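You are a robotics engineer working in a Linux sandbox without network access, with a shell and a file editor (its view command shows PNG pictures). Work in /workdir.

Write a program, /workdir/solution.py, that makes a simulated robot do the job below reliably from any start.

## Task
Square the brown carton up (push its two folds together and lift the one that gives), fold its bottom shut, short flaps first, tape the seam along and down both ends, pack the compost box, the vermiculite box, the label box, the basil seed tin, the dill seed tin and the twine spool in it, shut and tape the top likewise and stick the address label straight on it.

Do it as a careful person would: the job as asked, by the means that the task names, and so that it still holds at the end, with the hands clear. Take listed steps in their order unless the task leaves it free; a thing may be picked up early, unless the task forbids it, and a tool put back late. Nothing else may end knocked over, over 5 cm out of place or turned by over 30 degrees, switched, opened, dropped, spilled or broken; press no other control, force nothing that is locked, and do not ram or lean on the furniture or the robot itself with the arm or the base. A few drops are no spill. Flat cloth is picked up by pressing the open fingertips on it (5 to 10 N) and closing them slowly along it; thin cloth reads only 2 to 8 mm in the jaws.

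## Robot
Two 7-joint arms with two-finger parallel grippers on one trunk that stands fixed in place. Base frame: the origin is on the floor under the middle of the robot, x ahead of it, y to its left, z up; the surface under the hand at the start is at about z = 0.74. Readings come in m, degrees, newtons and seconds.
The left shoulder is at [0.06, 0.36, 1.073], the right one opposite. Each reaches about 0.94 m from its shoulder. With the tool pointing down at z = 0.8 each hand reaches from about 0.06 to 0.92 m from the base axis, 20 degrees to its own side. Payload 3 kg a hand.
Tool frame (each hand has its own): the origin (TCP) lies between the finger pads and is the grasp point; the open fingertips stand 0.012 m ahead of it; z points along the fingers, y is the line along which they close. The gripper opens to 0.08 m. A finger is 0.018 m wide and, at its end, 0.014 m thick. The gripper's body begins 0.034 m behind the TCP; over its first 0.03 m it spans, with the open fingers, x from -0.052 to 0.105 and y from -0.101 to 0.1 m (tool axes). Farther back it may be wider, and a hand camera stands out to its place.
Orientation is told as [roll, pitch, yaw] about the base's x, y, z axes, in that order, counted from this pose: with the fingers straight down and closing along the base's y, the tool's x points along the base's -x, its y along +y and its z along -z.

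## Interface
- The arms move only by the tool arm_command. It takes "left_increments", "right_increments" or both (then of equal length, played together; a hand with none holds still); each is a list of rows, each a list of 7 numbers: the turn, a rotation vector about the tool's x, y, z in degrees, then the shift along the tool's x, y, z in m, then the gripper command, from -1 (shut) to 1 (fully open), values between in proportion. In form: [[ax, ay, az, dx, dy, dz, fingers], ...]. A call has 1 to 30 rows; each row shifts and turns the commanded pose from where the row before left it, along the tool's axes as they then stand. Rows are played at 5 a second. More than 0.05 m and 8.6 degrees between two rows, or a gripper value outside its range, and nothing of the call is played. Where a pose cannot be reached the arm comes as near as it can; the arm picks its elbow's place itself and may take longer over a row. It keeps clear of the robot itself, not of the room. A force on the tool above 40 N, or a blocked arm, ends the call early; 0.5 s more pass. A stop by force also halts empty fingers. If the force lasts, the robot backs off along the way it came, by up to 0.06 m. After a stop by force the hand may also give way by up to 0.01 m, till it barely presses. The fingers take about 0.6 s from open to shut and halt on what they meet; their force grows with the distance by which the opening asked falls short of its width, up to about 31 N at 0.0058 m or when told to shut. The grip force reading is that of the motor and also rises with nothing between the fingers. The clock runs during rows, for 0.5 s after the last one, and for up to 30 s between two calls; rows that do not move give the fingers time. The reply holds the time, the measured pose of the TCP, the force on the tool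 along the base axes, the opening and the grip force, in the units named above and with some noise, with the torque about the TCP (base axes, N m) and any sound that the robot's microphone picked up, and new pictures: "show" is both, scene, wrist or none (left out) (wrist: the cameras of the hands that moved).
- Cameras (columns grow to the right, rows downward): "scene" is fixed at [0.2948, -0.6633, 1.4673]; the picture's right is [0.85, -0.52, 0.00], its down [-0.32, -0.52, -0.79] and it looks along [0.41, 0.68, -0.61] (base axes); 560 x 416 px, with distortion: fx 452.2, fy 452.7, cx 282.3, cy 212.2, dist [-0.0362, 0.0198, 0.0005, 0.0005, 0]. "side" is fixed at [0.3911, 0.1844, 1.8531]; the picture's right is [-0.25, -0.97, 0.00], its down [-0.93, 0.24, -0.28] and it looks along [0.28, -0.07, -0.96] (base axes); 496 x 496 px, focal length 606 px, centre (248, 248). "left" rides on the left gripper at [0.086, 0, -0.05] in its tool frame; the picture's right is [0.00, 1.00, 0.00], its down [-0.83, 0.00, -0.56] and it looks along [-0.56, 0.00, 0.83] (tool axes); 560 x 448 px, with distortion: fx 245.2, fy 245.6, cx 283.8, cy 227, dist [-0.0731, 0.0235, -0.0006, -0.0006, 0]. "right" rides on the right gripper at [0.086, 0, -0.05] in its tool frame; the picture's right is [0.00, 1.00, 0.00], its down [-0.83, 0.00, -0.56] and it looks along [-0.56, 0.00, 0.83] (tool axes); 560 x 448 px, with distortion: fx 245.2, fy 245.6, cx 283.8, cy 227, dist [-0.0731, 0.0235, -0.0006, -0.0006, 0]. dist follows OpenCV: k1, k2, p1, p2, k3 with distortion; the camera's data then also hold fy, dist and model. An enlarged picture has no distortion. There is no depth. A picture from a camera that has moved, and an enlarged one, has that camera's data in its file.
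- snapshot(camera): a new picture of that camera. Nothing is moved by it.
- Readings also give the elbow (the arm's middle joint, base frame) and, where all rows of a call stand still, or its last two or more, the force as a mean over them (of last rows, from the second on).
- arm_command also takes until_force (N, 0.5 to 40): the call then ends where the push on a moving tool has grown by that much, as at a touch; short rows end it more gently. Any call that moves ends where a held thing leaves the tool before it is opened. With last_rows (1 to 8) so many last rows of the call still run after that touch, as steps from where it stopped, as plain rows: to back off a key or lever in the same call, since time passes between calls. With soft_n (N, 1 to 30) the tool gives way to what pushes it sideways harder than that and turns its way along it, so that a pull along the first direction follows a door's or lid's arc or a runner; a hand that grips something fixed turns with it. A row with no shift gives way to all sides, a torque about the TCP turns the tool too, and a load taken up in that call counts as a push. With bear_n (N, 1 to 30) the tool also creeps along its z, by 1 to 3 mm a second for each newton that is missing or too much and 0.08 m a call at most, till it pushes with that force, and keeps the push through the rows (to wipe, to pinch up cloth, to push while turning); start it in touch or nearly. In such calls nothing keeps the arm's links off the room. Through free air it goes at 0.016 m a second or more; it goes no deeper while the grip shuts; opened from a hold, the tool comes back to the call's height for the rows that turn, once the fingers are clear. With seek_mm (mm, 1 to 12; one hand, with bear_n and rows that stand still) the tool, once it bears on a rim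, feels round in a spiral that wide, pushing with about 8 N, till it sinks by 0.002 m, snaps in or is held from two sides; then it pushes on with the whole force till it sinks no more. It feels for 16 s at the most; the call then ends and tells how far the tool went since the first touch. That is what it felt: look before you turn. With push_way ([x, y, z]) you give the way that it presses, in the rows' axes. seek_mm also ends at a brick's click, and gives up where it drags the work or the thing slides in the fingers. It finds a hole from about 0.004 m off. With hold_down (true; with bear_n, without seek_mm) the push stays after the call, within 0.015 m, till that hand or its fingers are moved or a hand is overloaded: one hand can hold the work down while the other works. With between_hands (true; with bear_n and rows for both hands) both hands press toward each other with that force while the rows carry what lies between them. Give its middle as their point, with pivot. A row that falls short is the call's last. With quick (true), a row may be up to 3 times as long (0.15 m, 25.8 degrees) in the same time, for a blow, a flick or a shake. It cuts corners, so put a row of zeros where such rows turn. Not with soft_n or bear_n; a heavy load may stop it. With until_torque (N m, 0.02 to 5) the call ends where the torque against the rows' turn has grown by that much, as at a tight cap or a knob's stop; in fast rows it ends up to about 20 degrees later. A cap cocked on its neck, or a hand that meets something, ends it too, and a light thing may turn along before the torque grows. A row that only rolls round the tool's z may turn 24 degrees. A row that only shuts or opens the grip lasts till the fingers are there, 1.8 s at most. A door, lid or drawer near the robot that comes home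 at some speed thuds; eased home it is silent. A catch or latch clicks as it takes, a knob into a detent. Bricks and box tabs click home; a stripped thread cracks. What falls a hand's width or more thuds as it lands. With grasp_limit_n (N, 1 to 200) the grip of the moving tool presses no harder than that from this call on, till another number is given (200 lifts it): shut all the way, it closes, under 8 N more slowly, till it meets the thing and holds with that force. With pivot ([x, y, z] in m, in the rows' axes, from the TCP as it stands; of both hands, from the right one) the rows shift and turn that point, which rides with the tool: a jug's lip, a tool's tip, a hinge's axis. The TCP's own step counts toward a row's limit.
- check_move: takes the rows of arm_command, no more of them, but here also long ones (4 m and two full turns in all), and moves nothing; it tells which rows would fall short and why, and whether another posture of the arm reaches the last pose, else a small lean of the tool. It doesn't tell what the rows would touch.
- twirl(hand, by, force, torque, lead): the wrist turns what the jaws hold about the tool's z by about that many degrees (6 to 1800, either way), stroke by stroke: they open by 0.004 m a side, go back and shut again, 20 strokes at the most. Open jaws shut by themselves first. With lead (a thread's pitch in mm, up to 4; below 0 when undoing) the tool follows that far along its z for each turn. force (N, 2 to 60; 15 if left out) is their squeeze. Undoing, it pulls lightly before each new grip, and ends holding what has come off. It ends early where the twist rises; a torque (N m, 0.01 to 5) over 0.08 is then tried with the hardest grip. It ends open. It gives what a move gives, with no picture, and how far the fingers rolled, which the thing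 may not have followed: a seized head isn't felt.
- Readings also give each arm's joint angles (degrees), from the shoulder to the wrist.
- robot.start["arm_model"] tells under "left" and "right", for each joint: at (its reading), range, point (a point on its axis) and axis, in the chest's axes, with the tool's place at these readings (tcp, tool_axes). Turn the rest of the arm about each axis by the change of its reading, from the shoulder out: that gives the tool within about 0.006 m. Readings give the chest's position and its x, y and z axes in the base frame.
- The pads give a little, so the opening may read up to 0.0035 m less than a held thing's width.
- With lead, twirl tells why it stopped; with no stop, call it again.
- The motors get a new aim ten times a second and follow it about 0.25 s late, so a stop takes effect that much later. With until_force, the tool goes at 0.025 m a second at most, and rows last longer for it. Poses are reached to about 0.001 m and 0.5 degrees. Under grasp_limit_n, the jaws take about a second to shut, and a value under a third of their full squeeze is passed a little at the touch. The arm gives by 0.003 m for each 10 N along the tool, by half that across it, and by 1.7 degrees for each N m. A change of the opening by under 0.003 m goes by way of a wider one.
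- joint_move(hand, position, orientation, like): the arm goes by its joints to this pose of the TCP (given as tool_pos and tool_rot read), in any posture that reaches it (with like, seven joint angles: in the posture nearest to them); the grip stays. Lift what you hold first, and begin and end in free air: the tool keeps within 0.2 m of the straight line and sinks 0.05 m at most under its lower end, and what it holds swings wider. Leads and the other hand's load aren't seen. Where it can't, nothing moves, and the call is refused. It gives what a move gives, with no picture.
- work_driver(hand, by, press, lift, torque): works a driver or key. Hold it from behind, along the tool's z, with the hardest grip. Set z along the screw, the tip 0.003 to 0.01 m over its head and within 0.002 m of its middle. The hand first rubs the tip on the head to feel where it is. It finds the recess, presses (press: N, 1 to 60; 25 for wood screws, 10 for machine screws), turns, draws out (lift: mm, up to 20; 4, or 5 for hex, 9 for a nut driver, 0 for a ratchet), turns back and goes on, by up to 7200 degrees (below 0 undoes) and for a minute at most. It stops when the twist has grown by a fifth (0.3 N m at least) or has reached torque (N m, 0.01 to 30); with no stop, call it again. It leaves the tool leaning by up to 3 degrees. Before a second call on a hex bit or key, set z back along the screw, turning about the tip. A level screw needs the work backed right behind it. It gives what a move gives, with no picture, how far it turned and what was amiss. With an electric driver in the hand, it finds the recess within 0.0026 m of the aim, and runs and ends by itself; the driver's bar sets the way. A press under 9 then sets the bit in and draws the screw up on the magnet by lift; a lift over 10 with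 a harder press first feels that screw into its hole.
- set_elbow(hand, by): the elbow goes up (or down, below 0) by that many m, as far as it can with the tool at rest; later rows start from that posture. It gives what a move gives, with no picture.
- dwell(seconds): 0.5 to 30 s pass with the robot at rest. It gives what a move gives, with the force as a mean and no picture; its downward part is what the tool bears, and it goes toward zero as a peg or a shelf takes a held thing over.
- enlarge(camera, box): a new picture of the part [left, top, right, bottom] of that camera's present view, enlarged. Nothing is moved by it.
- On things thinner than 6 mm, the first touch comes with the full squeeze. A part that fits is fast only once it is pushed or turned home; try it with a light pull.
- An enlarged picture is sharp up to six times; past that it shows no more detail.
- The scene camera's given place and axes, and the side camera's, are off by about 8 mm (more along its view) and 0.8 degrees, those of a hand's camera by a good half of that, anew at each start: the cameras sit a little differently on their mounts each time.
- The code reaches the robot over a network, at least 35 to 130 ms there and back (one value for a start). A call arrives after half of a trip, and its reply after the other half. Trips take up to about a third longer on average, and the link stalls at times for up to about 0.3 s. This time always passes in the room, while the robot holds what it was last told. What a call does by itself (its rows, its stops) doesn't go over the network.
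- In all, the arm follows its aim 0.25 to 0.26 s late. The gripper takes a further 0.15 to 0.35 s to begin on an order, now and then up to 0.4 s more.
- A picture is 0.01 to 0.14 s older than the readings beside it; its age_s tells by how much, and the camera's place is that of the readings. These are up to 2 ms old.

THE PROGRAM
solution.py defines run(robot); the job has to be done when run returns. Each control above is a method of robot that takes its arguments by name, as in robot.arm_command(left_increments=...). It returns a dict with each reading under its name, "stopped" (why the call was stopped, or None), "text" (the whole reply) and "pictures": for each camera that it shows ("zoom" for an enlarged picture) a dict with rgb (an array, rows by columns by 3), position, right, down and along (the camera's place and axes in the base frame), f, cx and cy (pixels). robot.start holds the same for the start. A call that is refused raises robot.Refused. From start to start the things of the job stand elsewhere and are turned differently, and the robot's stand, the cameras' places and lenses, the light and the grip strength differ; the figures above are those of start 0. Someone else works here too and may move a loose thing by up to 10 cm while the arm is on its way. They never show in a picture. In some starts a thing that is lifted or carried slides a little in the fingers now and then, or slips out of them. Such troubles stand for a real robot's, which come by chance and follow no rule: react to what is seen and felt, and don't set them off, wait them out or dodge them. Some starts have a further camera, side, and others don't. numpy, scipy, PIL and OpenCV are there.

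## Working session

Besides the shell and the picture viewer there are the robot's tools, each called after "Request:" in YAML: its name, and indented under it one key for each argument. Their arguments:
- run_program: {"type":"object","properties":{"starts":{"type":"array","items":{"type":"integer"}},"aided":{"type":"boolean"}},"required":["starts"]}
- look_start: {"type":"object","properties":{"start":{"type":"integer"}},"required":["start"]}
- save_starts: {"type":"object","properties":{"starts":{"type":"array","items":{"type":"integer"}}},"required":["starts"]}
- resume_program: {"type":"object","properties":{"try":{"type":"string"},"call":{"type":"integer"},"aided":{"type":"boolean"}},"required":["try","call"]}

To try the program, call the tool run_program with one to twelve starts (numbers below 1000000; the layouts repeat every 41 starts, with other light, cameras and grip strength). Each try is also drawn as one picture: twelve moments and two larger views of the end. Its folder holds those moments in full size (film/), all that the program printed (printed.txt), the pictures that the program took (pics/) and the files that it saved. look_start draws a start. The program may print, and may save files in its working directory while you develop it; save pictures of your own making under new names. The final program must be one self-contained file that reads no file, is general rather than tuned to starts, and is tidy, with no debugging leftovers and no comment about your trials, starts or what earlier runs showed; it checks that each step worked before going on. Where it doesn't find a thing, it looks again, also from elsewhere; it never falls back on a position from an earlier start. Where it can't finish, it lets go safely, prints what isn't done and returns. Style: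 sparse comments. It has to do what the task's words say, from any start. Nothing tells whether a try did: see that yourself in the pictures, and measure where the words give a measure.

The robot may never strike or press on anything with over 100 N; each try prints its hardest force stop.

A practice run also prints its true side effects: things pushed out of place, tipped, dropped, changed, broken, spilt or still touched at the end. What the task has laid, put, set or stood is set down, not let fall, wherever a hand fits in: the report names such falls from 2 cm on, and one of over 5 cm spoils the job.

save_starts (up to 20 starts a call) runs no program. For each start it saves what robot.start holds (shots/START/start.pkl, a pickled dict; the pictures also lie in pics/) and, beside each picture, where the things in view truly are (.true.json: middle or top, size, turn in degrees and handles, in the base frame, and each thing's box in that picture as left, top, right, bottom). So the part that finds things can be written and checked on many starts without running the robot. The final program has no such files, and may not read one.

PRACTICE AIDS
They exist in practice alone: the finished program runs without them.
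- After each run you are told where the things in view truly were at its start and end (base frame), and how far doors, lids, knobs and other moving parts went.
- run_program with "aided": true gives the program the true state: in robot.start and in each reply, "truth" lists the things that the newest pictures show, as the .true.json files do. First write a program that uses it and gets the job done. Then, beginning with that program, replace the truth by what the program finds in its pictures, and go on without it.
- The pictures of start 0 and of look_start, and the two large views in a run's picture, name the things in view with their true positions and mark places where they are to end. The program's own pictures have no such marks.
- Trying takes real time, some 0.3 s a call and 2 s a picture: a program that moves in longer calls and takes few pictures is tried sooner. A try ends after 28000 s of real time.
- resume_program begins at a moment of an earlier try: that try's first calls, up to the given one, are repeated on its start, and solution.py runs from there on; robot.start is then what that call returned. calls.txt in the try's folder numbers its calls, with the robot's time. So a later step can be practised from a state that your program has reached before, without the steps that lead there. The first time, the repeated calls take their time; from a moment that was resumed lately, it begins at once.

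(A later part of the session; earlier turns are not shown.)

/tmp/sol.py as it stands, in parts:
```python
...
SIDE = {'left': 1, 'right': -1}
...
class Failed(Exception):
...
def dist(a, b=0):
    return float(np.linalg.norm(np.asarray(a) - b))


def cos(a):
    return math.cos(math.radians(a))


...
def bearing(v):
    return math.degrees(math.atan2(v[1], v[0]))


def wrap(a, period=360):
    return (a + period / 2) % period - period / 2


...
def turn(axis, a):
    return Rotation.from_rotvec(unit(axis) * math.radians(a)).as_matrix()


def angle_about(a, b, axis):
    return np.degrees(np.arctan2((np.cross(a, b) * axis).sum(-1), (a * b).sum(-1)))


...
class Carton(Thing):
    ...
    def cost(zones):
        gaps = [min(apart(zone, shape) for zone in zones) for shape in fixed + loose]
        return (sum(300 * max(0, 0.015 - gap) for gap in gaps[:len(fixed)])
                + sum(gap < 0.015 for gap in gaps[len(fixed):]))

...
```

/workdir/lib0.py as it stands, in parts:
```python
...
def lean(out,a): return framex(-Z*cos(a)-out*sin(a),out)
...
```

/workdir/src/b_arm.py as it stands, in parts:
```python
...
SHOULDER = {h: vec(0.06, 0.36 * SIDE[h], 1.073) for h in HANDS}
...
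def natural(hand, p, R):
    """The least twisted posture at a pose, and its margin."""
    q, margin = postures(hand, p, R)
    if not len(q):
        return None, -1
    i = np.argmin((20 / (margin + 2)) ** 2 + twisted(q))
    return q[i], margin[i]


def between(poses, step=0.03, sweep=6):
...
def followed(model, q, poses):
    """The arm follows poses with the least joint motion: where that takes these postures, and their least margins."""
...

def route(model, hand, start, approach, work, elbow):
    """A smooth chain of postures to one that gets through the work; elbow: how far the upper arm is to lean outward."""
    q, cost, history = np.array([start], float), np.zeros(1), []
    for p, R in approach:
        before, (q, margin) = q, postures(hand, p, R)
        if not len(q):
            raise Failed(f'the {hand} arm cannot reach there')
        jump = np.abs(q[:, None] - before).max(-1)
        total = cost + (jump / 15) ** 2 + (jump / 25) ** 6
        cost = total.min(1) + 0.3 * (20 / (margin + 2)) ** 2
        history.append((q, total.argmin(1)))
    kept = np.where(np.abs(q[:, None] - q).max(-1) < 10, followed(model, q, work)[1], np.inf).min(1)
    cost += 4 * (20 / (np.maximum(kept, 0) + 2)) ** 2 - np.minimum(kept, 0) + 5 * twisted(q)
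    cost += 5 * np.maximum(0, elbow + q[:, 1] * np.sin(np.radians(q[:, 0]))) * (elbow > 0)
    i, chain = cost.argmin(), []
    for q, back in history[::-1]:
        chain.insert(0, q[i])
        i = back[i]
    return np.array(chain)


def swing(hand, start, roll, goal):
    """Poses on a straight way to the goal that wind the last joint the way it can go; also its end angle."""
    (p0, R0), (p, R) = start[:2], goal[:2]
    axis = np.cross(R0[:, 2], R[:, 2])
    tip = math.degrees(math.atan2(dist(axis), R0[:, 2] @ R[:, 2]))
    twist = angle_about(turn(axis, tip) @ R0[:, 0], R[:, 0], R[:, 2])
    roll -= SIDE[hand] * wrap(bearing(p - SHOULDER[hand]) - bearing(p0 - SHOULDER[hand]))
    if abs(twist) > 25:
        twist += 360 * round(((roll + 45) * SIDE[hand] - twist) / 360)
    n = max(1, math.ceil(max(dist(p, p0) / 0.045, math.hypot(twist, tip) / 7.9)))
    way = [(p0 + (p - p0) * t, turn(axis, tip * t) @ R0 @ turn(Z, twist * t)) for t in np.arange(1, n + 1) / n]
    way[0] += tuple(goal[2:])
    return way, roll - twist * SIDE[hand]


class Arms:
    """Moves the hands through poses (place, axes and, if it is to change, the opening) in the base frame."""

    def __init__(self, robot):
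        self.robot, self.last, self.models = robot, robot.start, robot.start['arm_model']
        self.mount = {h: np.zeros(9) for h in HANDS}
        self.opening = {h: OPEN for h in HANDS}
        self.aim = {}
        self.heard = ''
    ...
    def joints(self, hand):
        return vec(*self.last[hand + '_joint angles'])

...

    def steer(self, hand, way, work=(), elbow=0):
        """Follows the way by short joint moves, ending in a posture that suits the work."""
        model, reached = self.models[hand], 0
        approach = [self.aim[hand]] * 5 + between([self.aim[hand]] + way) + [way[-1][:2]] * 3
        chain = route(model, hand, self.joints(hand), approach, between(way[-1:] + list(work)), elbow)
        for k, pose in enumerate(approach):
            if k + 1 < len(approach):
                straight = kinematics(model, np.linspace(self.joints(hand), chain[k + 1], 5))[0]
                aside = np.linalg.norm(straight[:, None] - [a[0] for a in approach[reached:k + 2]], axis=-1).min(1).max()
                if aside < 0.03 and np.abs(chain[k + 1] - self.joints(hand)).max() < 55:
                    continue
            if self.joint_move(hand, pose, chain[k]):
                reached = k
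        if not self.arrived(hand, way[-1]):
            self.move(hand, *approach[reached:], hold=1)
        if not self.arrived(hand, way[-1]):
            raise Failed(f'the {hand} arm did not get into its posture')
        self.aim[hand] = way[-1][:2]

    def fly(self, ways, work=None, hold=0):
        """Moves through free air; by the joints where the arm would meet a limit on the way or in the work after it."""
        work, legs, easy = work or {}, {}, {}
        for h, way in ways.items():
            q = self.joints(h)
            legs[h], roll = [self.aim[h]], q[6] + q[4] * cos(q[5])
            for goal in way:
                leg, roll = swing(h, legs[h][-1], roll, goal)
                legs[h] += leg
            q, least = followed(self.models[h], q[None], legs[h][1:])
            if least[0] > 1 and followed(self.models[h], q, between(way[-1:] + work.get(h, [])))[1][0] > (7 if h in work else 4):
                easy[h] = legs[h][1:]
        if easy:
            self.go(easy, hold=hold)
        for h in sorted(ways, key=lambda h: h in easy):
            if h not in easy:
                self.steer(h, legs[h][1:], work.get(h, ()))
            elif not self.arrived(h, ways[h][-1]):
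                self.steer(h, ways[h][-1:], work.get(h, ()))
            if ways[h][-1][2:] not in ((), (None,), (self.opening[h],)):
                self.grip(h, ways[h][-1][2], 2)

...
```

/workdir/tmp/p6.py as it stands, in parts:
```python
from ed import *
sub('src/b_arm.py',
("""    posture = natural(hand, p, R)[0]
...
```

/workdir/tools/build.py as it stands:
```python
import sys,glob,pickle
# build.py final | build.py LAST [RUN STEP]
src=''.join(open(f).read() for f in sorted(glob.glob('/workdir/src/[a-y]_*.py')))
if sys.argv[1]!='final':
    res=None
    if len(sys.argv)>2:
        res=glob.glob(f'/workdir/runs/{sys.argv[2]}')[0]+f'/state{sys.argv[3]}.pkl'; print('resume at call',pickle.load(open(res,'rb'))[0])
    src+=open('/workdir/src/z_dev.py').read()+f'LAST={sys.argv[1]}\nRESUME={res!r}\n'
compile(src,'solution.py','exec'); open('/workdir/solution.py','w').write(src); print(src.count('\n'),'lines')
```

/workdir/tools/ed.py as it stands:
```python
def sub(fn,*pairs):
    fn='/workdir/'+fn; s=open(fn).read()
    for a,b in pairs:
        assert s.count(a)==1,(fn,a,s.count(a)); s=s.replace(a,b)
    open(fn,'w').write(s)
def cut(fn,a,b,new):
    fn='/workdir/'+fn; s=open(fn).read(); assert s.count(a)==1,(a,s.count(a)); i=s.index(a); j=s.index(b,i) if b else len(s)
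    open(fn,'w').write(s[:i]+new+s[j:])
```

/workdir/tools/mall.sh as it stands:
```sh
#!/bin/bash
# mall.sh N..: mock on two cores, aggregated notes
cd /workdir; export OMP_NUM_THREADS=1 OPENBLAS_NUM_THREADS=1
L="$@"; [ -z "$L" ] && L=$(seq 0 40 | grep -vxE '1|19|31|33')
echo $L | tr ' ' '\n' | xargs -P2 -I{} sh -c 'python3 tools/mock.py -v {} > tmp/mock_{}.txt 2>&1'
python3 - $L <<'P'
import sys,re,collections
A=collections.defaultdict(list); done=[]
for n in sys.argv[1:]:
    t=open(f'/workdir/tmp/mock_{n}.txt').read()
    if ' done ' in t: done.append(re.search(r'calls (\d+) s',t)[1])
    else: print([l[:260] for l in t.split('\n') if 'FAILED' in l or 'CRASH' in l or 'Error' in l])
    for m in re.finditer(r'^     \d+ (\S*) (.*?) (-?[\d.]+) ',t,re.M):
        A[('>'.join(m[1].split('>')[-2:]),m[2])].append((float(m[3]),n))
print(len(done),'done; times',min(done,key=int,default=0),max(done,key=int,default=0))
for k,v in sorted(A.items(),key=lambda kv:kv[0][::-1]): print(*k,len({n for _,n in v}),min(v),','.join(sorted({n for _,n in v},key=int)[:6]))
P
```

```bash
cd /workdir; cat > tmp/p7.py <<'E'
from ed import *
cut('src/b_arm.py','def swing(','class Arms:','''def swing(start, goal, turns=0):
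    """Poses on a straight way to the goal, and how far they twist about the fingers."""
    (p0, R0), (p, R) = start[:2], goal[:2]
    axis = np.cross(R0[:, 2], R[:, 2])
    tip = math.degrees(math.atan2(dist(axis), R0[:, 2] @ R[:, 2]))
    twist = angle_about(turn(axis, tip) @ R0[:, 0], R[:, 0], R[:, 2]) + 360 * turns
    n = max(1, math.ceil(max(dist(p, p0) / 0.045, math.hypot(twist, tip) / 7.9)))
    way = [(p0 + (p - p0) * t, turn(axis, tip * t) @ R0 @ turn(Z, twist * t)) for t in np.arange(1, n + 1) / n]
    way[0] += tuple(goal[2:])
    return way, twist


def windings(hand, q, way):
    """The way with the shortest twists and, if that nears the last joint's end, with a turn more on its highest leg."""
    legs = list(zip(way, way[1:]))
    twists = [swing(*leg)[1] for leg in legs]
    sweep = wrap(bearing(way[-1][0] - SHOULDER[hand]) - bearing(way[0][0] - SHOULDER[hand]))
    roll = q[6] + q[4] * cos(q[5]) - SIDE[hand] * (sweep + sum(twists)) + 45
    free = max(range(len(legs)), key=lambda i: (abs(twists[i]) > 25, min(p[0][2] for p in legs[i])))
    return [[pose for i, leg in enumerate(legs) for pose in swing(*leg, turns * (i == free))[0]]
            for turns in [0] + [np.sign(roll) * SIDE[hand]] * int(abs(roll) > 145)]


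''')
sub('src/b_arm.py',
('''def route(model, hand, start, approach, work, elbow):
    """A smooth chain of postures to one that gets through the work; elbow: how far the upper arm is to lean outward."""
''','''def route(model, hand, start, approach, work, elbow):
    """The cost and the chain of postures to one that gets through the work; elbow: the upper arm's least outward lean."""
'''),
('''        if not len(q):
            raise Failed(f'the {hand} arm cannot reach there')
''','''        if not len(q):
            return np.inf, None
'''),
('''    return np.array(chain)
''','''    return cost.min(), chain
'''),
('''    def steer(self, hand, way, work=(), elbow=0):
        """Follows the way by short joint moves, ending in a posture that suits the work."""
        model, reached = self.models[hand], 0
        approach = [self.aim[hand]] * 5 + between([self.aim[hand]] + way) + [way[-1][:2]] * 3
        chain = route(model, hand, self.joints(hand), approach, between(way[-1:] + list(work)), elbow)
''','''    def steer(self, hand, way, work=(), elbow=0):
        """Follows the way by short joint moves, ending in a posture that suits the work."""
        model, start, reached, routes = self.models[hand], self.aim[hand], 0, []
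        for winding in windings(hand, self.joints(hand), [start] + way):
            approach = [start] * 5 + between([start] + winding) + [way[-1][:2]] * 3
            routes.append((*route(model, hand, self.joints(hand), approach, between(way[-1:] + list(work)), elbow), approach))
        _, chain, approach = min(routes, key=lambda r: r[0])
        if not chain:
            raise Failed(f'the {hand} arm cannot reach there')
'''),
('''        work, legs, easy = work or {}, {}, {}
        for h, way in ways.items():
            q = self.joints(h)
            legs[h], roll = [self.aim[h]], q[6] + q[4] * cos(q[5])
            for goal in way:
                leg, roll = swing(h, legs[h][-1], roll, goal)
                legs[h] += leg
            q, least = followed(self.models[h], q[None], legs[h][1:])
            if least[0] > 1 and followed(self.models[h], q, between(way[-1:] + work.get(h, [])))[1][0] > (7 if h in work else 4):
                easy[h] = legs[h][1:]
''','''        work, easy = work or {}, {}
        for h, way in ways.items():
            for winding in windings(h, self.joints(h), [self.aim[h]] + way):
                q, least = followed(self.models[h], self.joints(h)[None], winding)
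                later = followed(self.models[h], q, between(way[-1:] + work.get(h, [])))[1]
                if least[0] > 1 and later[0] > (7 if h in work else 4):
                    easy.setdefault(h, winding)
'''),
('''                self.steer(h, legs[h][1:], work.get(h, ()))''','''                self.steer(h, ways[h], work.get(h, ()))'''))
E
PYTHONPATH=tools python3 tmp/p7.py; time tools/mall.sh 0 2 5 7 8 9 17 36
```

```text
8 done; times 824 914
open_flat:1436>rest:1092 left margin j4 1 (4.507, '7') 7
stand_up:1504>tumble:1482 left margin j4 1 (4.397, '7') 7
seal:1629>take:1223 right margin j4 1 (4.397, '36') 36
seal:1629>take:1231 right margin j4 1 (4.132, '36') 36
seal:1638>set_down:1263 right margin j4 1 (4.568, '36') 36
seal:1638>set_down:1273 right margin j4 1 (4.6, '36') 36
seal:1639>rest:1092 right margin j4 1 (1.838, '36') 36
take:1220>approach:1209 right margin j4 1 (3.56, '36') 36
seal:1633>tape:1686 right margin j5 1 (0.007, '36') 36
tape:1690>roll:1654 right margin j5 1 (0.813, '36') 36
tape:1693>roll:1654 right margin j5 1 (0.049, '36') 36
tape:1695>roll:1654 right margin j5 1 (0.415, '36') 36
stick_label:1781 right margin j6 1 (1.717, '2') 2
stick_label:1782 right margin j6 1 (2.811, '2') 2
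tape:1690>roll:1654 right margin j6 1 (0.869, '36') 36
tape:1693>roll:1654 right margin j6 1 (2.399, '36') 36
real	1m12.742s
user	2m11.346s
sys	0m1.199s
```

```bash
cd /workdir; python3 tools/build.py 12; (tools/mall.sh > tmp/mall_all.txt 2>&1 &)
```

```text
1955 lines
```

Request:
run_program:
  starts: [0,7,9,13]
  aided: true

```text
start 0: the program ran to its end; ended at 1430 s after 729 calls; force stops 1, the hardest at 40 N; side effects: kit label is still touched; picture: runs/050_start0/film.png
truly, at the start (base frame, m): brown carton middle [0.634, 0.004, 0.742], turned -86.0 degrees; compost box middle [0.635, 0.193, 0.76], turned 109.0 degrees; brown carton inside top [0.589, 0.001, 0.818], turned -86.0 degrees; vermiculite box middle [0.852, 0.389, 0.758], turned -154.0 degrees; label box middle [0.634, 0.453, 0.75], turned -50.0 degrees; basil seed tin middle [0.6, 0.285, 0.752], turned -125.0 degrees; dill seed tin middle [0.766, 0.424, 0.752], turned 13.0 degrees; twine spool middle [0.725, 0.318, 0.76], turned -132.0 degrees; address label middle [0.89, -0.315, 0.815], turned -108.0 degrees; brown carton back wall middle [0.644, -0.146, 0.751], turned to 178.0 degrees (shut 90.0, open 0.0); brown carton back bottom flap middle [0.555, -0.151, 0.751], turned to 0.0 degrees (shut 90.0, open 0.0); brown carton right wall middle [0.646, -0.176, 0.744], turned to 2.0 degrees (shut 90.0, open 0.0); brown carton right bottom flap middle [0.561, -0.181, 0.744], turned to -0.0 degrees (shut 90.0, open 0.0); brown carton back top flap middle [0.732, -0.14, 0.751], turned to 0.0 degrees (shut 90.0, open 0.0); brown carton right top flap middle [0.73, -0.17, 0.744], turned to -0.0 degrees (shut 90.0, open 0.0); brown carton front bottom flap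 middle [0.545, -0.002, 0.742], turned to 0.0 degrees (shut 90.0, open 0.0)
truly, at the end (base frame, m): brown carton middle [0.523, 0.008, 0.792], turned -55.0 degrees; compost box middle [0.42, -0.012, 0.767], turned 126.0 degrees; brown carton inside top [0.46, -0.035, 0.748], turned -55.0 degrees; vermiculite box middle [0.473, -0.091, 0.765], turned -56.0 degrees; label box middle [0.472, -0.003, 0.756], turned 124.0 degrees; basil seed tin middle [0.423, -0.014, 0.8], turned 63.0 degrees; dill seed tin middle [0.453, -0.06, 0.797], turned 6.0 degrees; twine spool middle [0.512, -0.062, 0.767], turned -101.0 degrees; address label middle [0.325, -0.219, 1.04], turned -90.0 degrees; brown carton back top flap middle [0.429, -0.059, 0.843], turned to 90.1 degrees (shut 90.0, open 0.0); brown carton right top flap middle [0.499, -0.093, 0.839], turned to 89.9 degrees (shut 90.0, open 0.0); brown carton left top flap middle [0.422, 0.021, 0.839], turned to 89.9 degrees (shut 90.0, open 0.0); brown carton back wall middle [0.398, -0.08, 0.792], turned to 90.6 degrees (shut 90.0, open 0.0); brown carton left wall middle [0.4, 0.052, 0.792], turned to 89.4 degrees (shut 90.0, open 0.0); brown carton front top flap middle [0.492, -0.013, 0.843], turned to 90.2 degrees (shut 90.0, open 0.0); brown carton right wall middle [0.521, -0.124, 0.792], turned to 89.4 degrees (shut 90.0, open 0.0)
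truly, parts that move: brown carton back wall turns from 90 (shut) to 0 (open) degrees: 178 at the start, 46.1 to 178 on the way, 90.6 at the end; brown carton back bottom flap turns from 90 (shut) to 0 (open) degrees: 0 at the start, -69.6 to 90.3 on the way, 90 at the end; brown carton right wall turns from 90 (shut) to 0 (open) degrees: 2 at the start, 2 to 133.9 on the way, 89.4 at the end; brown carton right bottom flap turns from 90 (shut) to 0 (open) degrees: -0 at the start, -0 to 147.5 on the way, 89.7 at the end; brown carton back top flap turns from 90 (shut) to 0 (open) degrees: 0 at the start, -134.8 to 90.3 on the way, 90.1 at the end; brown carton right top flap turns from 90 (shut) to 0 (open) degrees: -0 at the start, -0.4 to 98.1 on the way, 89.9 at the end; brown carton front bottom flap turns from 90 (shut) to 0 (open) degrees: 0 at the start, -70.7 to 90.3 on the way, 90 at the end; brown carton left bottom flap turns from 90 (shut) to 0 (open) degrees: 0 at the start, 0 to 144.5 on the way, 89.7 at the end
Trouble: stopped in row 10 (left hand): the arm was blocked (hand on something outside).
Trouble: the flaps do not lie flat.
Trouble: the tape does not hold all along.
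Trouble: the left arm did not get into its posture.
Trouble: stopped in row 4 (left hand): the force on the tool passed its limit at 40 N (the readings are from after the stop) (hand on the other arm).
Trouble: the address label is not to be found.
Trouble: the address label is not to be found.
Trouble: the address label is not to be found.
Trouble: the address label is not to be found.
FAILED stick the label on Failed('it did not work out')

start 7: the program ran to its end; ended at 1200 s after 632 calls; force stops 3, the hardest at 44 N; side effects: none; picture: runs/050_start7/film.png
truly, at the start (base frame, m): brown carton middle [0.611, 0.082, 0.742], turned -98.0 degrees; compost box middle [0.471, 0.304, 0.76], turned 108.0 degrees; brown carton inside top [0.567, 0.088, 0.818], turned -98.0 degrees; vermiculite box middle [0.874, 0.296, 0.758], turned -1.0 degrees; label box middle [0.52, 0.45, 0.75], turned -28.0 degrees; basil seed tin middle [0.743, 0.433, 0.752], turned -117.0 degrees; dill seed tin middle [0.57, 0.265, 0.752], turned 75.0 degrees; twine spool middle [0.606, 0.375, 0.76], turned -169.0 degrees; address label middle [0.774, -0.361, 0.815], turned -75.0 degrees; brown carton back bottom flap middle [0.504, -0.055, 0.751], turned to 0.0 degrees (shut 90.0, open 0.0); brown carton back wall middle [0.592, -0.067, 0.751], turned to 178.0 degrees (shut 90.0, open 0.0); brown carton front bottom flap middle [0.523, 0.094, 0.742], turned to 0.0 degrees (shut 90.0, open 0.0); brown carton back top flap middle [0.68, -0.078, 0.751], turned to 0.0 degrees (shut 90.0, open 0.0); brown carton left bottom flap middle [0.531, 0.123, 0.748], turned to 0.0 degrees (shut 90.0, open 0.0); brown carton left wall middle [0.615, 0.112, 0.748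], turned to 2.0 degrees (shut 90.0, open 0.0); brown carton front top flap middle [0.699, 0.07, 0.742], turned to 0.0 degrees (shut 90.0, open 0.0)
truly, at the end (base frame, m): brown carton middle [0.515, 0.034, 0.792], turned -48.0 degrees; compost box middle [0.415, 0.002, 0.767], turned -47.0 degrees; brown carton inside top [0.459, -0.018, 0.748], turned -48.0 degrees; vermiculite box middle [0.473, -0.07, 0.765], turned 131.0 degrees; label box middle [0.465, 0.021, 0.757], turned -47.0 degrees; basil seed tin middle [0.419, -0.002, 0.8], turned 73.0 degrees; dill seed tin middle [0.453, -0.043, 0.797], turned 88.0 degrees; twine spool middle [0.513, -0.038, 0.767], turned -167.0 degrees; address label middle [0.702, -0.484, 0.74], turned -121.0 degrees; brown carton back top flap middle [0.431, -0.045, 0.843], turned to 90.1 degrees (shut 90.0, open 0.0); brown carton left top flap middle [0.413, 0.032, 0.839], turned to 89.9 degrees (shut 90.0, open 0.0); brown carton right top flap middle [0.505, -0.069, 0.839], turned to 89.9 degrees (shut 90.0, open 0.0); brown carton back wall middle [0.403, -0.071, 0.792], turned to 90.5 degrees (shut 90.0, open 0.0); brown carton left wall middle [0.387, 0.06, 0.792], turned to 89.5 degrees (shut 90.0, open 0.0); brown carton front top flap middle [0.487, 0.008, 0.843], turned to 90.2 degrees (shut 90.0, open 0.0); brown carton right wall middle [0.531, -0.098, 0.792], turned to 89.5 degrees (shut 90.0, open 0.0)
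truly, parts that move: brown carton back bottom flap turns from 90 (shut) to 0 (open) degrees: 0 at the start, -69.3 to 90.3 on the way, 90 at the end; brown carton back wall turns from 90 (shut) to 0 (open) degrees: 178 at the start, 46.9 to 178 on the way, 90.5 at the end; brown carton front bottom flap turns from 90 (shut) to 0 (open) degrees: 0 at the start, -69.5 to 90.3 on the way, 90 at the end; brown carton back top flap turns from 90 (shut) to 0 (open) degrees: 0 at the start, -133.9 to 90.2 on the way, 90.1 at the end; brown carton left bottom flap turns from 90 (shut) to 0 (open) degrees: 0 at the start, 0 to 142.8 on the way, 89.7 at the end; brown carton left wall turns from 90 (shut) to 0 (open) degrees: 2 at the start, 2 to 133.1 on the way, 89.5 at the end; brown carton front top flap turns from 90 (shut) to 0 (open) degrees: 0 at the start, -132.1 to 90.2 on the way, 90.2 at the end; brown carton right bottom flap turns from 90 (shut) to 0 (open) degrees: -0 at the start, -0 to 147.3 on the way, 89.7 at the end
Trouble: the flaps do not lie flat.
Trouble: stopped in row 3 (left hand): the arm was blocked (hand on something outside).
Trouble: stopped in row 3 (left hand): the arm was blocked (arm near the other arm).
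Trouble: stopped in row 10 (right hand): the force on the tool passed its limit at 43 N (the readings are from after the stop) (hand on the other arm).
Trouble: the address label is not to be found.
Trouble: stopped in row 10 (right hand): the force on the tool passed its limit at 44 N (the readings are from after the stop) (hand on the other arm).
Trouble: stopped in row 28 (right hand): the force on the tool passed its limit at 40 N (the readings are from after the stop).
Trouble: the address label is not to be found.
Trouble: the address label is not to be found.
FAILED stick the label on Failed('it did not work out')

start 9: the program ran to its end; ended at 1121 s after 615 calls; force stops 0; side effects: kit carton back top is still touched; label box was let fall 2 cm into its place; picture: runs/050_start9/film.png
truly, at the start (base frame, m): brown carton middle [0.655, 0.029, 0.742], turned 163.0 degrees; compost box middle [0.48, 0.283, 0.76], turned -25.0 degrees; brown carton inside top [0.668, 0.071, 0.818], turned 163.0 degrees; vermiculite box middle [0.562, 0.397, 0.758], turned 34.0 degrees; label box middle [0.741, 0.434, 0.75], turned -97.0 degrees; basil seed tin middle [0.672, 0.252, 0.752], turned 76.0 degrees; dill seed tin middle [0.527, 0.51, 0.752], turned 123.0 degrees; twine spool middle [0.589, 0.299, 0.76], turned -178.0 degrees; address label middle [0.809, -0.262, 0.815], turned -63.0 degrees; brown carton right bottom flap middle [0.507, 0.161, 0.744], turned to -0.0 degrees (shut 90.0, open 0.0); brown carton back bottom flap middle [0.537, 0.157, 0.751], turned to 0.0 degrees (shut 90.0, open 0.0); brown carton back top flap middle [0.486, -0.014, 0.751], turned to 0.0 degrees (shut 90.0, open 0.0); brown carton front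 top flap middle [0.629, -0.057, 0.742], turned to 0.0 degrees (shut 90.0, open 0.0); brown carton left top flap middle [0.659, -0.061, 0.748], turned to 0.0 degrees (shut 90.0, open 0.0); brown carton right wall middle [0.482, 0.08, 0.744], turned to 2.0 degrees (shut 90.0, open 0.0); brown carton back wall middle [0.511, 0.071, 0.751], turned to 178.0 degrees (shut 90.0, open 0.0)
truly, at the end (base frame, m): brown carton middle [0.42, -0.065, 0.793], turned 138.0 degrees; compost box middle [0.422, 0.008, 0.767], turned -44.0 degrees; vermiculite box middle [0.494, -0.058, 0.765], turned -44.0 degrees; label box middle [0.475, 0.029, 0.757], turned 139.0 degrees; basil seed tin middle [0.428, 0.001, 0.8], turned -87.0 degrees; dill seed tin middle [0.471, -0.035, 0.796], turned 109.0 degrees; twine spool middle [0.528, -0.024, 0.767], turned -158.0 degrees; address label middle [0.809, -0.262, 0.815], turned -63.0 degrees; brown carton back top flap middle [0.498, 0.02, 0.844], turned to 89.3 degrees (shut 90.0, open 0.0); brown carton back wall middle [0.523, 0.048, 0.792], turned to 89.6 degrees (shut 90.0, open 0.0); brown carton left top flap middle [0.523, -0.054, 0.84], turned to 89.6 degrees (shut 90.0, open 0.0); brown carton front top flap middle [0.445, -0.037, 0.844], turned to 89.1 degrees (shut 90.0, open 0.0); brown carton right top flap middle [0.42, 0.037, 0.84], turned to 89.6 degrees (shut 90.0, open 0.0); brown carton back bottom flap middle [0.498, 0.02, 0.742], turned to 89.8 degrees (shut 90.0, open 0.0); brown carton left wall middle [0.551, -0.08, 0.793], turned to 90.4 degrees (shut 90.0, open 0.0); brown carton left bottom flap middle [0.523, -0.054, 0.746], turned to 89.7 degrees (shut 90.0, open 0.0)
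truly, parts that move: brown carton right bottom flap turns from 90 (shut) to 0 (open) degrees: -0 at the start, -0 to 142 on the way, 89.7 at the end; brown carton back bottom flap turns from 90 (shut) to 0 (open) degrees: 0 at the start, -69.1 to 90.3 on the way, 89.8 at the end; brown carton back top flap turns from 90 (shut) to 0 (open) degrees: 0 at the start, -130.5 to 90.3 on the way, 89.3 at the end; brown carton front top flap turns from 90 (shut) to 0 (open) degrees: 0 at the start, -136.9 to 90.3 on the way, 89.1 at the end; brown carton left top flap turns from 90 (shut) to 0 (open) degrees: 0 at the start, 0 to 96.5 on the way, 89.6 at the end; brown carton right wall turns from 90 (shut) to 0 (open) degrees: 2 at the start, 2 to 131.4 on the way, 90.4 at the end; brown carton back wall turns from 90 (shut) to 0 (open) degrees: 178 at the start, 48.6 to 178 on the way, 89.6 at the end; brown carton left wall turns from 90 (shut) to 0 (open) degrees: 2 at the start, 2 to 90.5 on the way, 90.4 at the end
Trouble: the flaps do not lie flat.
Trouble: the roller did not follow the seam.
Trouble: stopped in row 14 (right hand): the arm was blocked (forearm on the robot's body).
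Trouble: the tape gun is not to be found.
Trouble: the tape gun is not to be found.
Trouble: the tape gun is not to be found.
FAILED shut and tape its top Failed('it did not work out')

start 13: the program ran to its end; ended at 1280 s after 655 calls; force stops 1, the hardest at 41 N; side effects: kit carton back top is still touched; picture: runs/050_start13/film.png
truly, at the start (base frame, m): brown carton middle [0.529, 0.029, 0.742], turned 165.0 degrees; compost box middle [0.521, 0.379, 0.76], turned -53.0 degrees; brown carton inside top [0.54, 0.072, 0.818], turned 165.0 degrees; vermiculite box middle [0.542, 0.207, 0.758], turned -22.0 degrees; label box middle [0.819, 0.251, 0.75], turned 175.0 degrees; basil seed tin middle [0.69, 0.317, 0.752], turned -70.0 degrees; dill seed tin middle [0.689, 0.188, 0.752], turned 77.0 degrees; twine spool middle [0.763, 0.394, 0.76], turned 32.0 degrees; address label middle [0.769, -0.344, 0.815], turned -91.0 degrees; leaflet middle [0.856, -0.044, 0.873], turned -96.0 degrees; brown carton left top flap middle [0.536, -0.061, 0.748], turned to 0.0 degrees (shut 90.0, open 0.0); brown carton front top flap middle [0.506, -0.057, 0.742], turned to 0.0 degrees (shut 90.0, open 0.0); brown carton left wall middle [0.558, 0.021, 0.748], turned to 2.0 degrees (shut 90.0, open 0.0); label feeder middle [0.795, -0.344, 0.777], turned -91.0 degrees; brown carton back bottom flap middle [0.406, 0.153, 0.751], turned to 0.0 degrees (shut 90.0, open 0.0); brown carton left bottom flap middle [0.579, 0.104, 0.748], turned to 0.0 degrees (shut 90.0, open 0.0)
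truly, at the end (base frame, m): brown carton middle [0.34, 0.006, 0.793], turned 123.0 degrees; compost box middle [0.359, 0.08, 0.768], turned 123.0 degrees; brown carton inside top [0.405, 0.048, 0.748], turned 123.0 degrees; vermiculite box middle [0.418, -0.012, 0.766], turned -58.0 degrees; label box middle [0.419, 0.085, 0.757], turned 123.0 degrees; basil seed tin middle [0.368, 0.073, 0.8], turned 129.0 degrees; dill seed tin middle [0.392, 0.029, 0.792], turned 94.0 degrees; twine spool middle [0.454, 0.019, 0.767], turned 63.0 degrees; address label middle [0.769, -0.344, 0.815], turned -91.0 degrees; brown carton left top flap middle [0.442, -0.009, 0.84], turned to 89.6 degrees (shut 90.0, open 0.0); brown carton left wall middle [0.463, -0.041, 0.793], turned to 89.4 degrees (shut 90.0, open 0.0); brown carton back top flap middle [0.437, 0.07, 0.844], turned to 88.7 degrees (shut 90.0, open 0.0); brown carton back wall middle [0.469, 0.091, 0.793], turned to 90.6 degrees (shut 90.0, open 0.0); brown carton left bottom flap middle [0.441, -0.01, 0.746], turned to 89.7 degrees (shut 90.0, open 0.0); brown carton front top flap middle [0.373, 0.027, 0.844], turned to 88.5 degrees (shut 90.0, open 0.0); brown carton back bottom flap middle [0.437, 0.07, 0.742], turned to 89.7 degrees (shut 90.0, open 0.0)
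truly, parts that move: brown carton left top flap turns from 90 (shut) to 0 (open) degrees: 0 at the start, 0 to 95.9 on the way, 89.6 at the end; brown carton front top flap turns from 90 (shut) to 0 (open) degrees: 0 at the start, -134.9 to 90.3 on the way, 88.5 at the end; brown carton left wall turns from 90 (shut) to 0 (open) degrees: 2 at the start, 2 to 89.6 on the way, 89.4 at the end; brown carton back bottom flap turns from 90 (shut) to 0 (open) degrees: 0 at the start, -69 to 90.3 on the way, 89.7 at the end; brown carton left bottom flap turns from 90 (shut) to 0 (open) degrees: 0 at the start, 0 to 141.3 on the way, 89.7 at the end; brown carton front bottom flap turns from 90 (shut) to 0 (open) degrees: 0 at the start, -70.9 to 90.3 on the way, 90 at the end; brown carton back wall turns from 90 (shut) to 0 (open) degrees: 178 at the start, 47.8 to 178 on the way, 90.6 at the end; brown carton back top flap turns from 90 (shut) to 0 (open) degrees: 0 at the start, -134.9 to 90.3 on the way, 88.7 at the end
Trouble: the tape does not hold all along.
Trouble: the tape does not hold all along.
Trouble: stopped in row 16 (left hand): the held thing left the tool.
Trouble: stopped in row 3 (right hand): the force on the tool passed its limit at 41 N (the readings are from after the stop).
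Trouble: the roller did not follow the seam.
Trouble: the roller did not meet the carton.
Trouble: stopped (right hand): the held thing left the tool.
Trouble: the tape gun is not to be found.
Trouble: the tape gun is not to be found.
FAILED shut and tape its top Failed('it did not work out')
```

```bash
cd /workdir; cat tmp/mall_all.txt; for s in 0 7 9 13; do echo == $s; grep -n -E '=====|>>>|tape shows|cpu|REFUSED' runs/050_start$s/log.txt | cut -c1-200; done
```

```text
["18 FAILED square the carton no hand gets at the tape gun ['square_up:1442', 'bring_flat:1377', 'clear_zones:1346', 'put_aside:1303', 'draw_out:1325']"]
["38 FAILED square the carton no hand gets at the dill seed tin ['square_up:1442', 'bring_flat:1377', 'clear_zones:1346', 'put_aside:1303', 'draw_out:1325']"]
35 done; times 823 922
pack_one:1753>take:1224 left ARM near carton 2 (-0.024, '28') 28,29
pack_one:1753>take:1225 left ARM near carton 2 (-0.024, '28') 28,29
pack_one:1753>take:1231 left ARM near carton 1 (-0.012, '28') 28
take:1220>approach:1209 left hand near carton 1 (0.002, '13') 13
open_flat:1436>rest:1092 left margin j4 8 (4.328, '6') 6,7,11,20,21,26
square_up:1443>open_flat:1434 left margin j4 2 (4.678, '6') 6,26
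stand_up:1504>tumble:1482 left margin j4 10 (1.285, '11') 6,7,11,14,20,21
stand_up:1504>tumble:1484 left margin j4 5 (1.808, '11') 6,11,14,26,37
turn_over:1513>tumble:1497 left margin j4 1 (4.598, '15') 15
pack:1742>pack_one:1759 left margin j7 1 (0.156, '39') 39
pack:1742>pack_one:1760 left margin j7 1 (0.156, '39') 39
seal:1633>tape:1659 right REFUSED 2 (-0.179, '40') 25,40
put_aside:1305>set_down:1268 right hand near leaflet 1 (0.003, '11') 11
bring_flat:1373>approach:1209 right margin j4 1 (4.988, '21') 21
put_aside:1305>set_down:1263 right margin j4 1 (4.963, '21') 21
seal:1629>take:1223 right margin j4 1 (4.397, '36') 36
seal:1629>take:1231 right margin j4 1 (4.132, '36') 36
seal:1633>tape:1659 right margin j4 1 (4.676, '25') 25
seal:1638>set_down:1263 right margin j4 1 (4.568, '36') 36
seal:1638>set_down:1273 right margin j4 1 (4.6, '36') 36
seal:1639>rest:1092 right margin j4 1 (1.838, '36') 36
shut_bottom:1560>splay:1533 right margin j4 1 (4.975, '25') 25
shut_bottom:1560>splay:1534 right margin j4 1 (4.975, '25') 25
take:1220>approach:1209 right margin j4 1 (3.56, '36') 36
seal:1633>tape:1686 right margin j5 3 (0.007, '36') 25,36,40
tape:1690>roll:1654 right margin j5 3 (0.813, '36') 25,36,40
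tape:1693>roll:1654 right margin j5 3 (0.001, '40') 25,36,40
tape:1695>roll:1654 right margin j5 3 (0.366, '40') 25,36,40
stick_label:1781 right margin j6 2 (1.717, '2') 2,15
stick_label:1782 right margin j6 2 (2.811, '2') 2,15
tape:1690>roll:1654 right margin j6 3 (0.691, '25') 25,36,40
tape:1693>roll:1654 right margin j6 3 (2.248, '25') 25,36,40
== 0
1:===== 0 find the things call 0
31:      cpu 7.2
43:===== 1 square the carton call 19
105:      cpu 2.9
106:===== 2 stand it on end call 66
120:      cpu 0.6
121:===== 3 shut and tape its bottom call 78
146:  >>> Trouble: stopped in row 10 (left hand): the arm was blocked (hand on something outside).
289:    tape shows True [0.5, 0.5099999904632568, 0.4699999988079071, 0.46000000834465027, 0.44999998807907104, 0.49000000953674316, 0.49000000953674316, 0.47999998927116394, 0.46000000834465027, 0.49
290:      cpu 4.3
291:===== 4 turn it over call 213
314:      cpu 0.6
315:===== 5 pack the goods call 233
418:      cpu 2.2
419:===== 6 shut and tape its top call 319
448:  >>> Trouble: the flaps do not lie flat.
575:   REFUSED pt:1845><lambda>:1816>seal:1638>set_down:1262>steer:362>joint_move:405 joint_move it found no way there; nothing moved
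612:    tape shows False [0.5299999713897705, 0.5400000214576721, 0.49000000953674316, 0.4699999988079071, 0.44999998807907104, 0.47999998927116394, 0.47999998927116394, 0.49000000953674316, 0.4499999
613:  >>> Trouble: the tape does not hold all along.
698:   REFUSED pt:1845><lambda>:1816>seal:1638>set_down:1262>steer:362>joint_move:405 joint_move it found no way there; nothing moved
717:    tape shows True [0.4699999988079071, 0.5, 0.46000000834465027, 0.44999998807907104, 0.4399999976158142, 0.47999998927116394, 0.47999998927116394, 0.47999998927116394, 0.4399999976158142, 0.469
718:      cpu 6.9
719:===== 7 stick the label on call 549
730:   REFUSED attempt:1845>stick_label:1792>steer:362>joint_move:405 joint_move it found no way there; nothing moved
731:   REFUSED attempt:1845>stick_label:1792>steer:362>joint_move:405 joint_move it found no way there; nothing moved
732:   REFUSED attempt:1845>stick_label:1792>steer:362>joint_move:405 joint_move it found no way there; nothing moved
735:   REFUSED attempt:1845>stick_label:1793>travel:400>steer:362>joint_move:405 joint_move it found no way there; nothing moved
738:  >>> Trouble: the left arm did not get into its posture.
743:  >>> Trouble: stopped in row 4 (left hand): the force on the tool passed its limit at 40 N (the readings are from after the stop) (hand on the other arm).
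793:  >>> Trouble: the address label is not to be found.
842:  >>> Trouble: the address label is not to be found.
893:  >>> Trouble: the address label is not to be found.
944:  >>> Trouble: the address label is not to be found.
953:  >>> FAILED stick the label on Failed('it did not work out')
== 7
1:===== 0 find the things call 0
31:      cpu 7.8
43:===== 1 square the carton call 19
134:      cpu 5.9
135:===== 2 stand it on end call 90
151:      cpu 0.5
152:===== 3 shut and tape its bottom call 104
269:    tape shows True [0.3700000047683716, 0.36000001430511475, 0.3799999952316284, 0.4000000059604645, 0.44999998807907104, 0.46000000834465027, 0.4399999976158142, 0.49000000953674316, 0.479999989
270:      cpu 2.6
271:===== 4 turn it over call 196
298:      cpu 0.6
299:===== 5 pack the goods call 220
417:      cpu 2.8
418:===== 6 shut and tape its top call 321
447:  >>> Trouble: the flaps do not lie flat.
450:  >>> Trouble: stopped in row 3 (left hand): the arm was blocked (hand on something outside).
453:  >>> Trouble: stopped in row 3 (left hand): the arm was blocked (arm near the other arm).
594:    tape shows True [0.38999998569488525, 0.3700000047683716, 0.3700000047683716, 0.4000000059604645, 0.4300000071525574, 0.4399999976158142, 0.4300000071525574, 0.36000001430511475, 0.34999999403
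595:      cpu 4.1
596:===== 7 stick the label on call 457
612:  >>> Trouble: stopped in row 10 (right hand): the force on the tool passed its limit at 43 N (the readings are from after the stop) (hand on the other arm).
666:  >>> Trouble: the address label is not to be found.
695:  >>> Trouble: stopped in row 10 (right hand): the force on the tool passed its limit at 44 N (the readings are from after the stop) (hand on the other arm).
716:  >>> Trouble: stopped in row 28 (right hand): the force on the tool passed its limit at 40 N (the readings are from after the stop).
764:  >>> Trouble: the address label is not to be found.
818:  >>> Trouble: the address label is not to be found.
827:  >>> FAILED stick the label on Failed('it did not work out')
== 9
1:===== 0 find the things call 0
31:      cpu 6.9
43:===== 1 square the carton call 19
56:   REFUSED :1371>put_aside:1305>set_down:1263>travel:400>steer:362>joint_move:405 joint_move it found no way there; nothing moved
57:   REFUSED :1371>put_aside:1305>set_down:1263>travel:400>steer:362>joint_move:405 joint_move it found no way there; nothing moved
109:      cpu 4.4
110:===== 2 stand it on end call 69
121:      cpu 0.4
122:===== 3 shut and tape its bottom call 78
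154:   REFUSED >seal:1629>take:1220>approach:1209>travel:400>steer:362>joint_move:405 joint_move it found no way there; nothing moved
155:   REFUSED >seal:1629>take:1220>approach:1209>travel:400>steer:362>joint_move:405 joint_move it found no way there; nothing moved
156:   REFUSED >seal:1629>take:1220>approach:1209>travel:400>steer:362>joint_move:405 joint_move it found no way there; nothing moved
157:   REFUSED >seal:1629>take:1220>approach:1209>travel:400>steer:362>joint_move:405 joint_move it found no way there; nothing moved
158:   REFUSED >seal:1629>take:1220>approach:1209>travel:400>steer:362>joint_move:405 joint_move it found no way there; nothing moved
159:   REFUSED >seal:1629>take:1220>approach:1209>travel:400>steer:362>joint_move:405 joint_move it found no way there; nothing moved
241:   REFUSED ><lambda>:1814>seal:1639>rest:1092>travel:400>steer:362>joint_move:405 joint_move it found no way there; nothing moved
242:   REFUSED ><lambda>:1814>seal:1639>rest:1092>travel:400>steer:362>joint_move:405 joint_move it found no way there; nothing moved
243:   REFUSED ><lambda>:1814>seal:1639>rest:1092>travel:400>steer:362>joint_move:405 joint_move it found no way there; nothing moved
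244:   REFUSED ><lambda>:1814>seal:1639>rest:1092>travel:400>steer:362>joint_move:405 joint_move it found no way there; nothing moved
245:   REFUSED ><lambda>:1814>seal:1639>rest:1092>travel:400>steer:362>joint_move:405 joint_move it found no way there; nothing moved
246:   REFUSED ><lambda>:1814>seal:1639>rest:1092>travel:400>steer:362>joint_move:405 joint_move it found no way there; nothing moved
247:   REFUSED ><lambda>:1814>seal:1639>rest:1092>travel:400>steer:362>joint_move:405 joint_move it found no way there; nothing moved
248:   REFUSED ><lambda>:1814>seal:1639>rest:1092>travel:400>steer:362>joint_move:405 joint_move it found no way there; nothing moved
257:    tape shows True [0.46000000834465027, 0.46000000834465027, 0.46000000834465027, 0.46000000834465027, 0.47999998927116394, 0.5099999904632568, 0.5, 0.44999998807907104, 0.44999998807907104, 0.4
258:      cpu 3.1
259:===== 4 turn it over call 173
284:      cpu 0.6
285:===== 5 pack the goods call 195
378:      cpu 1.8
379:===== 6 shut and tape its top call 274
421:  >>> Trouble: the flaps do not lie flat.
483:   REFUSED >seal:1629>take:1220>approach:1209>travel:400>steer:362>joint_move:405 joint_move it found no way there; nothing moved
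500:   REFUSED ttempt:1845><lambda>:1816>seal:1633>tape:1659>steer:362>joint_move:405 joint_move it found no way there; nothing moved
501:   REFUSED ttempt:1845><lambda>:1816>seal:1633>tape:1659>steer:362>joint_move:405 joint_move it found no way there; nothing moved
502:   REFUSED ttempt:1845><lambda>:1816>seal:1633>tape:1659>steer:362>joint_move:405 joint_move it found no way there; nothing moved
503:   REFUSED ttempt:1845><lambda>:1816>seal:1633>tape:1659>steer:362>joint_move:405 joint_move it found no way there; nothing moved
504:   REFUSED ttempt:1845><lambda>:1816>seal:1633>tape:1659>steer:362>joint_move:405 joint_move it found no way there; nothing moved
505:   REFUSED ttempt:1845><lambda>:1816>seal:1633>tape:1659>steer:362>joint_move:405 joint_move it found no way there; nothing moved
506:   REFUSED ttempt:1845><lambda>:1816>seal:1633>tape:1659>steer:362>joint_move:405 joint_move it found no way there; nothing moved
507:   REFUSED ttempt:1845><lambda>:1816>seal:1633>tape:1659>steer:362>joint_move:405 joint_move it found no way there; nothing moved
508:   REFUSED ttempt:1845><lambda>:1816>seal:1633>tape:1659>steer:362>joint_move:405 joint_move it found no way there; nothing moved
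509:   REFUSED ttempt:1845><lambda>:1816>seal:1633>tape:1659>steer:362>joint_move:405 joint_move it found no way there; nothing moved
510:   REFUSED ttempt:1845><lambda>:1816>seal:1633>tape:1659>steer:362>joint_move:405 joint_move it found no way there; nothing moved
511:   REFUSED ttempt:1845><lambda>:1816>seal:1633>tape:1659>steer:362>joint_move:405 joint_move it found no way there; nothing moved
512:   REFUSED ttempt:1845><lambda>:1816>seal:1633>tape:1659>steer:362>joint_move:405 joint_move it found no way there; nothing moved
534:  >>> Trouble: the roller did not follow the seam.
550:   REFUSED attempt:1842>let_go:1836>rest:1092>travel:400>steer:362>joint_move:405 joint_move it found no way there; nothing moved
556:   REFUSED >seal:1629>take:1220>approach:1209>travel:400>steer:362>joint_move:405 joint_move it found no way there; nothing moved
557:   REFUSED >seal:1629>take:1220>approach:1209>travel:400>steer:362>joint_move:405 joint_move it found no way there; nothing moved
558:   REFUSED >seal:1629>take:1220>approach:1209>travel:400>steer:362>joint_move:405 joint_move it found no way there; nothing moved
559:   REFUSED >seal:1629>take:1220>approach:1209>travel:400>steer:362>joint_move:405 joint_move it found no way there; nothing moved
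560:   REFUSED >seal:1629>take:1220>approach:1209>travel:400>steer:362>joint_move:405 joint_move it found no way there; nothing moved
561:   REFUSED >seal:1629>take:1220>approach:1209>travel:400>steer:362>joint_move:405 joint_move it found no way there; nothing moved
562:   REFUSED >seal:1629>take:1220>approach:1209>travel:400>steer:362>joint_move:405 joint_move it found no way there; nothing moved
563:   REFUSED >seal:1629>take:1220>approach:1209>travel:400>steer:362>joint_move:405 joint_move it found no way there; nothing moved
564:   REFUSED >seal:1629>take:1220>approach:1209>travel:400>steer:362>joint_move:405 joint_move it found no way there; nothing moved
565:   REFUSED >seal:1629>take:1220>approach:1209>travel:400>steer:362>joint_move:405 joint_move it found no way there; nothing moved
581:   REFUSED ttempt:1845><lambda>:1816>seal:1633>tape:1659>steer:362>joint_move:405 joint_move it found no way there; nothing moved
582:   REFUSED ttempt:1845><lambda>:1816>seal:1633>tape:1659>steer:362>joint_move:405 joint_move it found no way there; nothing moved
583:   REFUSED ttempt:1845><lambda>:1816>seal:1633>tape:1659>steer:362>joint_move:405 joint_move it found no way there; nothing moved
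584:   REFUSED ttempt:1845><lambda>:1816>seal:1633>tape:1659>steer:362>joint_move:405 joint_move it found no way there; nothing moved
585:   REFUSED ttempt:1845><lambda>:1816>seal:1633>tape:1659>steer:362>joint_move:405 joint_move it found no way there; nothing moved
586:   REFUSED ttempt:1845><lambda>:1816>seal:1633>tape:1659>steer:362>joint_move:405 joint_move it found no way there; nothing moved
587:   REFUSED ttempt:1845><lambda>:1816>seal:1633>tape:1659>steer:362>joint_move:405 joint_move it found no way there; nothing moved
588:   REFUSED ttempt:1845><lambda>:1816>seal:1633>tape:1659>steer:362>joint_move:405 joint_move it found no way there; nothing moved
589:   REFUSED ttempt:1845><lambda>:1816>seal:1633>tape:1659>steer:362>joint_move:405 joint_move it found no way there; nothing moved
590:   REFUSED ttempt:1845><lambda>:1816>seal:1633>tape:1659>steer:362>joint_move:405 joint_move it found no way there; nothing moved
591:   REFUSED ttempt:1845><lambda>:1816>seal:1633>tape:1659>steer:362>joint_move:405 joint_move it found no way there; nothing moved
592:   REFUSED ttempt:1845><lambda>:1816>seal:1633>tape:1659>steer:362>joint_move:405 joint_move it found no way there; nothing moved
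615:  >>> Trouble: stopped in row 14 (right hand): the arm was blocked (forearm on the robot's body).
636:   REFUSED _go:1829>set_down:1274>locate:1166>travel:400>steer:362>joint_move:405 joint_move it found no way there; nothing moved
637:   REFUSED _go:1829>set_down:1274>locate:1166>travel:400>steer:362>joint_move:405 joint_move it found no way there; nothing moved
638:   REFUSED _go:1829>set_down:1274>locate:1166>travel:400>steer:362>joint_move:405 joint_move it found no way there; nothing moved
639:   REFUSED _go:1829>set_down:1274>locate:1166>travel:400>steer:362>joint_move:405 joint_move it found no way there; nothing moved
640:   REFUSED _go:1829>set_down:1274>locate:1166>travel:400>steer:362>joint_move:405 joint_move it found no way there; nothing moved
641:   REFUSED _go:1829>set_down:1274>locate:1166>travel:400>steer:362>joint_move:405 joint_move it found no way there; nothing moved
642:   REFUSED _go:1829>set_down:1274>locate:1166>travel:400>steer:362>joint_move:405 joint_move it found no way there; nothing moved
673:  >>> Trouble: the tape gun is not to be found.
678:   REFUSED >seal:1629>take:1220>approach:1209>travel:400>steer:362>joint_move:405 joint_move it found no way there; nothing moved
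684:   REFUSED ake:1220>approach:1209>locate:1166>travel:400>steer:362>joint_move:405 joint_move it found no way there; nothing moved
685:   REFUSED ake:1220>approach:1209>locate:1166>travel:400>steer:362>joint_move:405 joint_move it found no way there; nothing moved
686:   REFUSED ake:1220>approach:1209>locate:1166>travel:400>steer:362>joint_move:405 joint_move it found no way there; nothing moved
687:   REFUSED ake:1220>approach:1209>locate:1166>travel:400>steer:362>joint_move:405 joint_move it found no way there; nothing moved
688:   REFUSED ake:1220>approach:1209>locate:1166>travel:400>steer:362>joint_move:405 joint_move it found no way there; nothing moved
689:   REFUSED ake:1220>approach:1209>locate:1166>travel:400>steer:362>joint_move:405 joint_move it found no way there; nothing moved
690:   REFUSED ake:1220>approach:1209>locate:1166>travel:400>steer:362>joint_move:405 joint_move it found no way there; nothing moved
691:   REFUSED ake:1220>approach:1209>locate:1166>travel:400>steer:362>joint_move:405 joint_move it found no way there; nothing moved
722:  >>> Trouble: the tape gun is not to be found.
727:   REFUSED >seal:1629>take:1220>approach:1209>travel:400>steer:362>joint_move:405 joint_move it found no way there; nothing moved
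733:   REFUSED ake:1220>approach:1209>locate:1166>travel:400>steer:362>joint_move:405 joint_move it found no way there; nothing moved
734:   REFUSED ake:1220>approach:1209>locate:1166>travel:400>steer:362>joint_move:405 joint_move it found no way there; nothing moved
735:   REFUSED ake:1220>approach:1209>locate:1166>travel:400>steer:362>joint_move:405 joint_move it found no way there; nothing moved
736:   REFUSED ake:1220>approach:1209>locate:1166>travel:400>steer:362>joint_move:405 joint_move it found no way there; nothing moved
737:   REFUSED ake:1220>approach:1209>locate:1166>travel:400>steer:362>joint_move:405 joint_move it found no way there; nothing moved
738:   REFUSED ake:1220>approach:1209>locate:1166>travel:400>steer:362>joint_move:405 joint_move it found no way there; nothing moved
739:   REFUSED ake:1220>approach:1209>locate:1166>travel:400>steer:362>joint_move:405 joint_move it found no way there; nothing moved
740:   REFUSED ake:1220>approach:1209>locate:1166>travel:400>steer:362>joint_move:405 joint_move it found no way there; nothing moved
771:  >>> Trouble: the tape gun is not to be found.
780:  >>> FAILED shut and tape its top Failed('it did not work out')
== 13
1:===== 0 find the things call 0
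31:      cpu 6.9
43:===== 1 square the carton call 19
118:      cpu 3.7
119:===== 2 stand it on end call 77
131:      cpu 0.3
132:===== 3 shut and tape its bottom call 87
262:    tape shows False [0.4399999976158142, 0.4399999976158142, 0.44999998807907104, 0.4399999976158142, 0.46000000834465027, 0.49000000953674316, 0.4699999988079071, 0.550000011920929, 0.0599999986
263:  >>> Trouble: the tape does not hold all along.
289:   REFUSED ttempt:1845><lambda>:1814>seal:1633>tape:1659>steer:362>joint_move:405 joint_move it found no way there; nothing moved
290:   REFUSED ttempt:1845><lambda>:1814>seal:1633>tape:1659>steer:362>joint_move:405 joint_move it found no way there; nothing moved
361:    tape shows False [0.4399999976158142, 0.4399999976158142, 0.46000000834465027, 0.4399999976158142, 0.46000000834465027, 0.47999998927116394, 0.4399999976158142, 0.49000000953674316, 0.12999999
362:  >>> Trouble: the tape does not hold all along.
456:    tape shows True [0.4300000071525574, 0.4399999976158142, 0.44999998807907104, 0.4399999976158142, 0.4699999988079071, 0.47999998927116394, 0.44999998807907104, 0.5099999904632568, 0.1199999973
457:      cpu 6.5
458:===== 4 turn it over call 332
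489:      cpu 0.6
490:===== 5 pack the goods call 360
583:  >>> Trouble: stopped in row 16 (left hand): the held thing left the tool.
612:      cpu 2.4
613:===== 6 shut and tape its top call 461
706:  >>> Trouble: stopped in row 3 (right hand): the force on the tool passed its limit at 41 N (the readings are from after the stop).
753:  >>> Trouble: the roller did not follow the seam.
791:  >>> Trouble: the roller did not meet the carton.
795:  >>> Trouble: stopped (right hand): the held thing left the tool.
824:  >>> Trouble: the tape gun is not to be found.
860:  >>> Trouble: the tape gun is not to be found.
869:  >>> FAILED shut and tape its top Failed('it did not work out')
```

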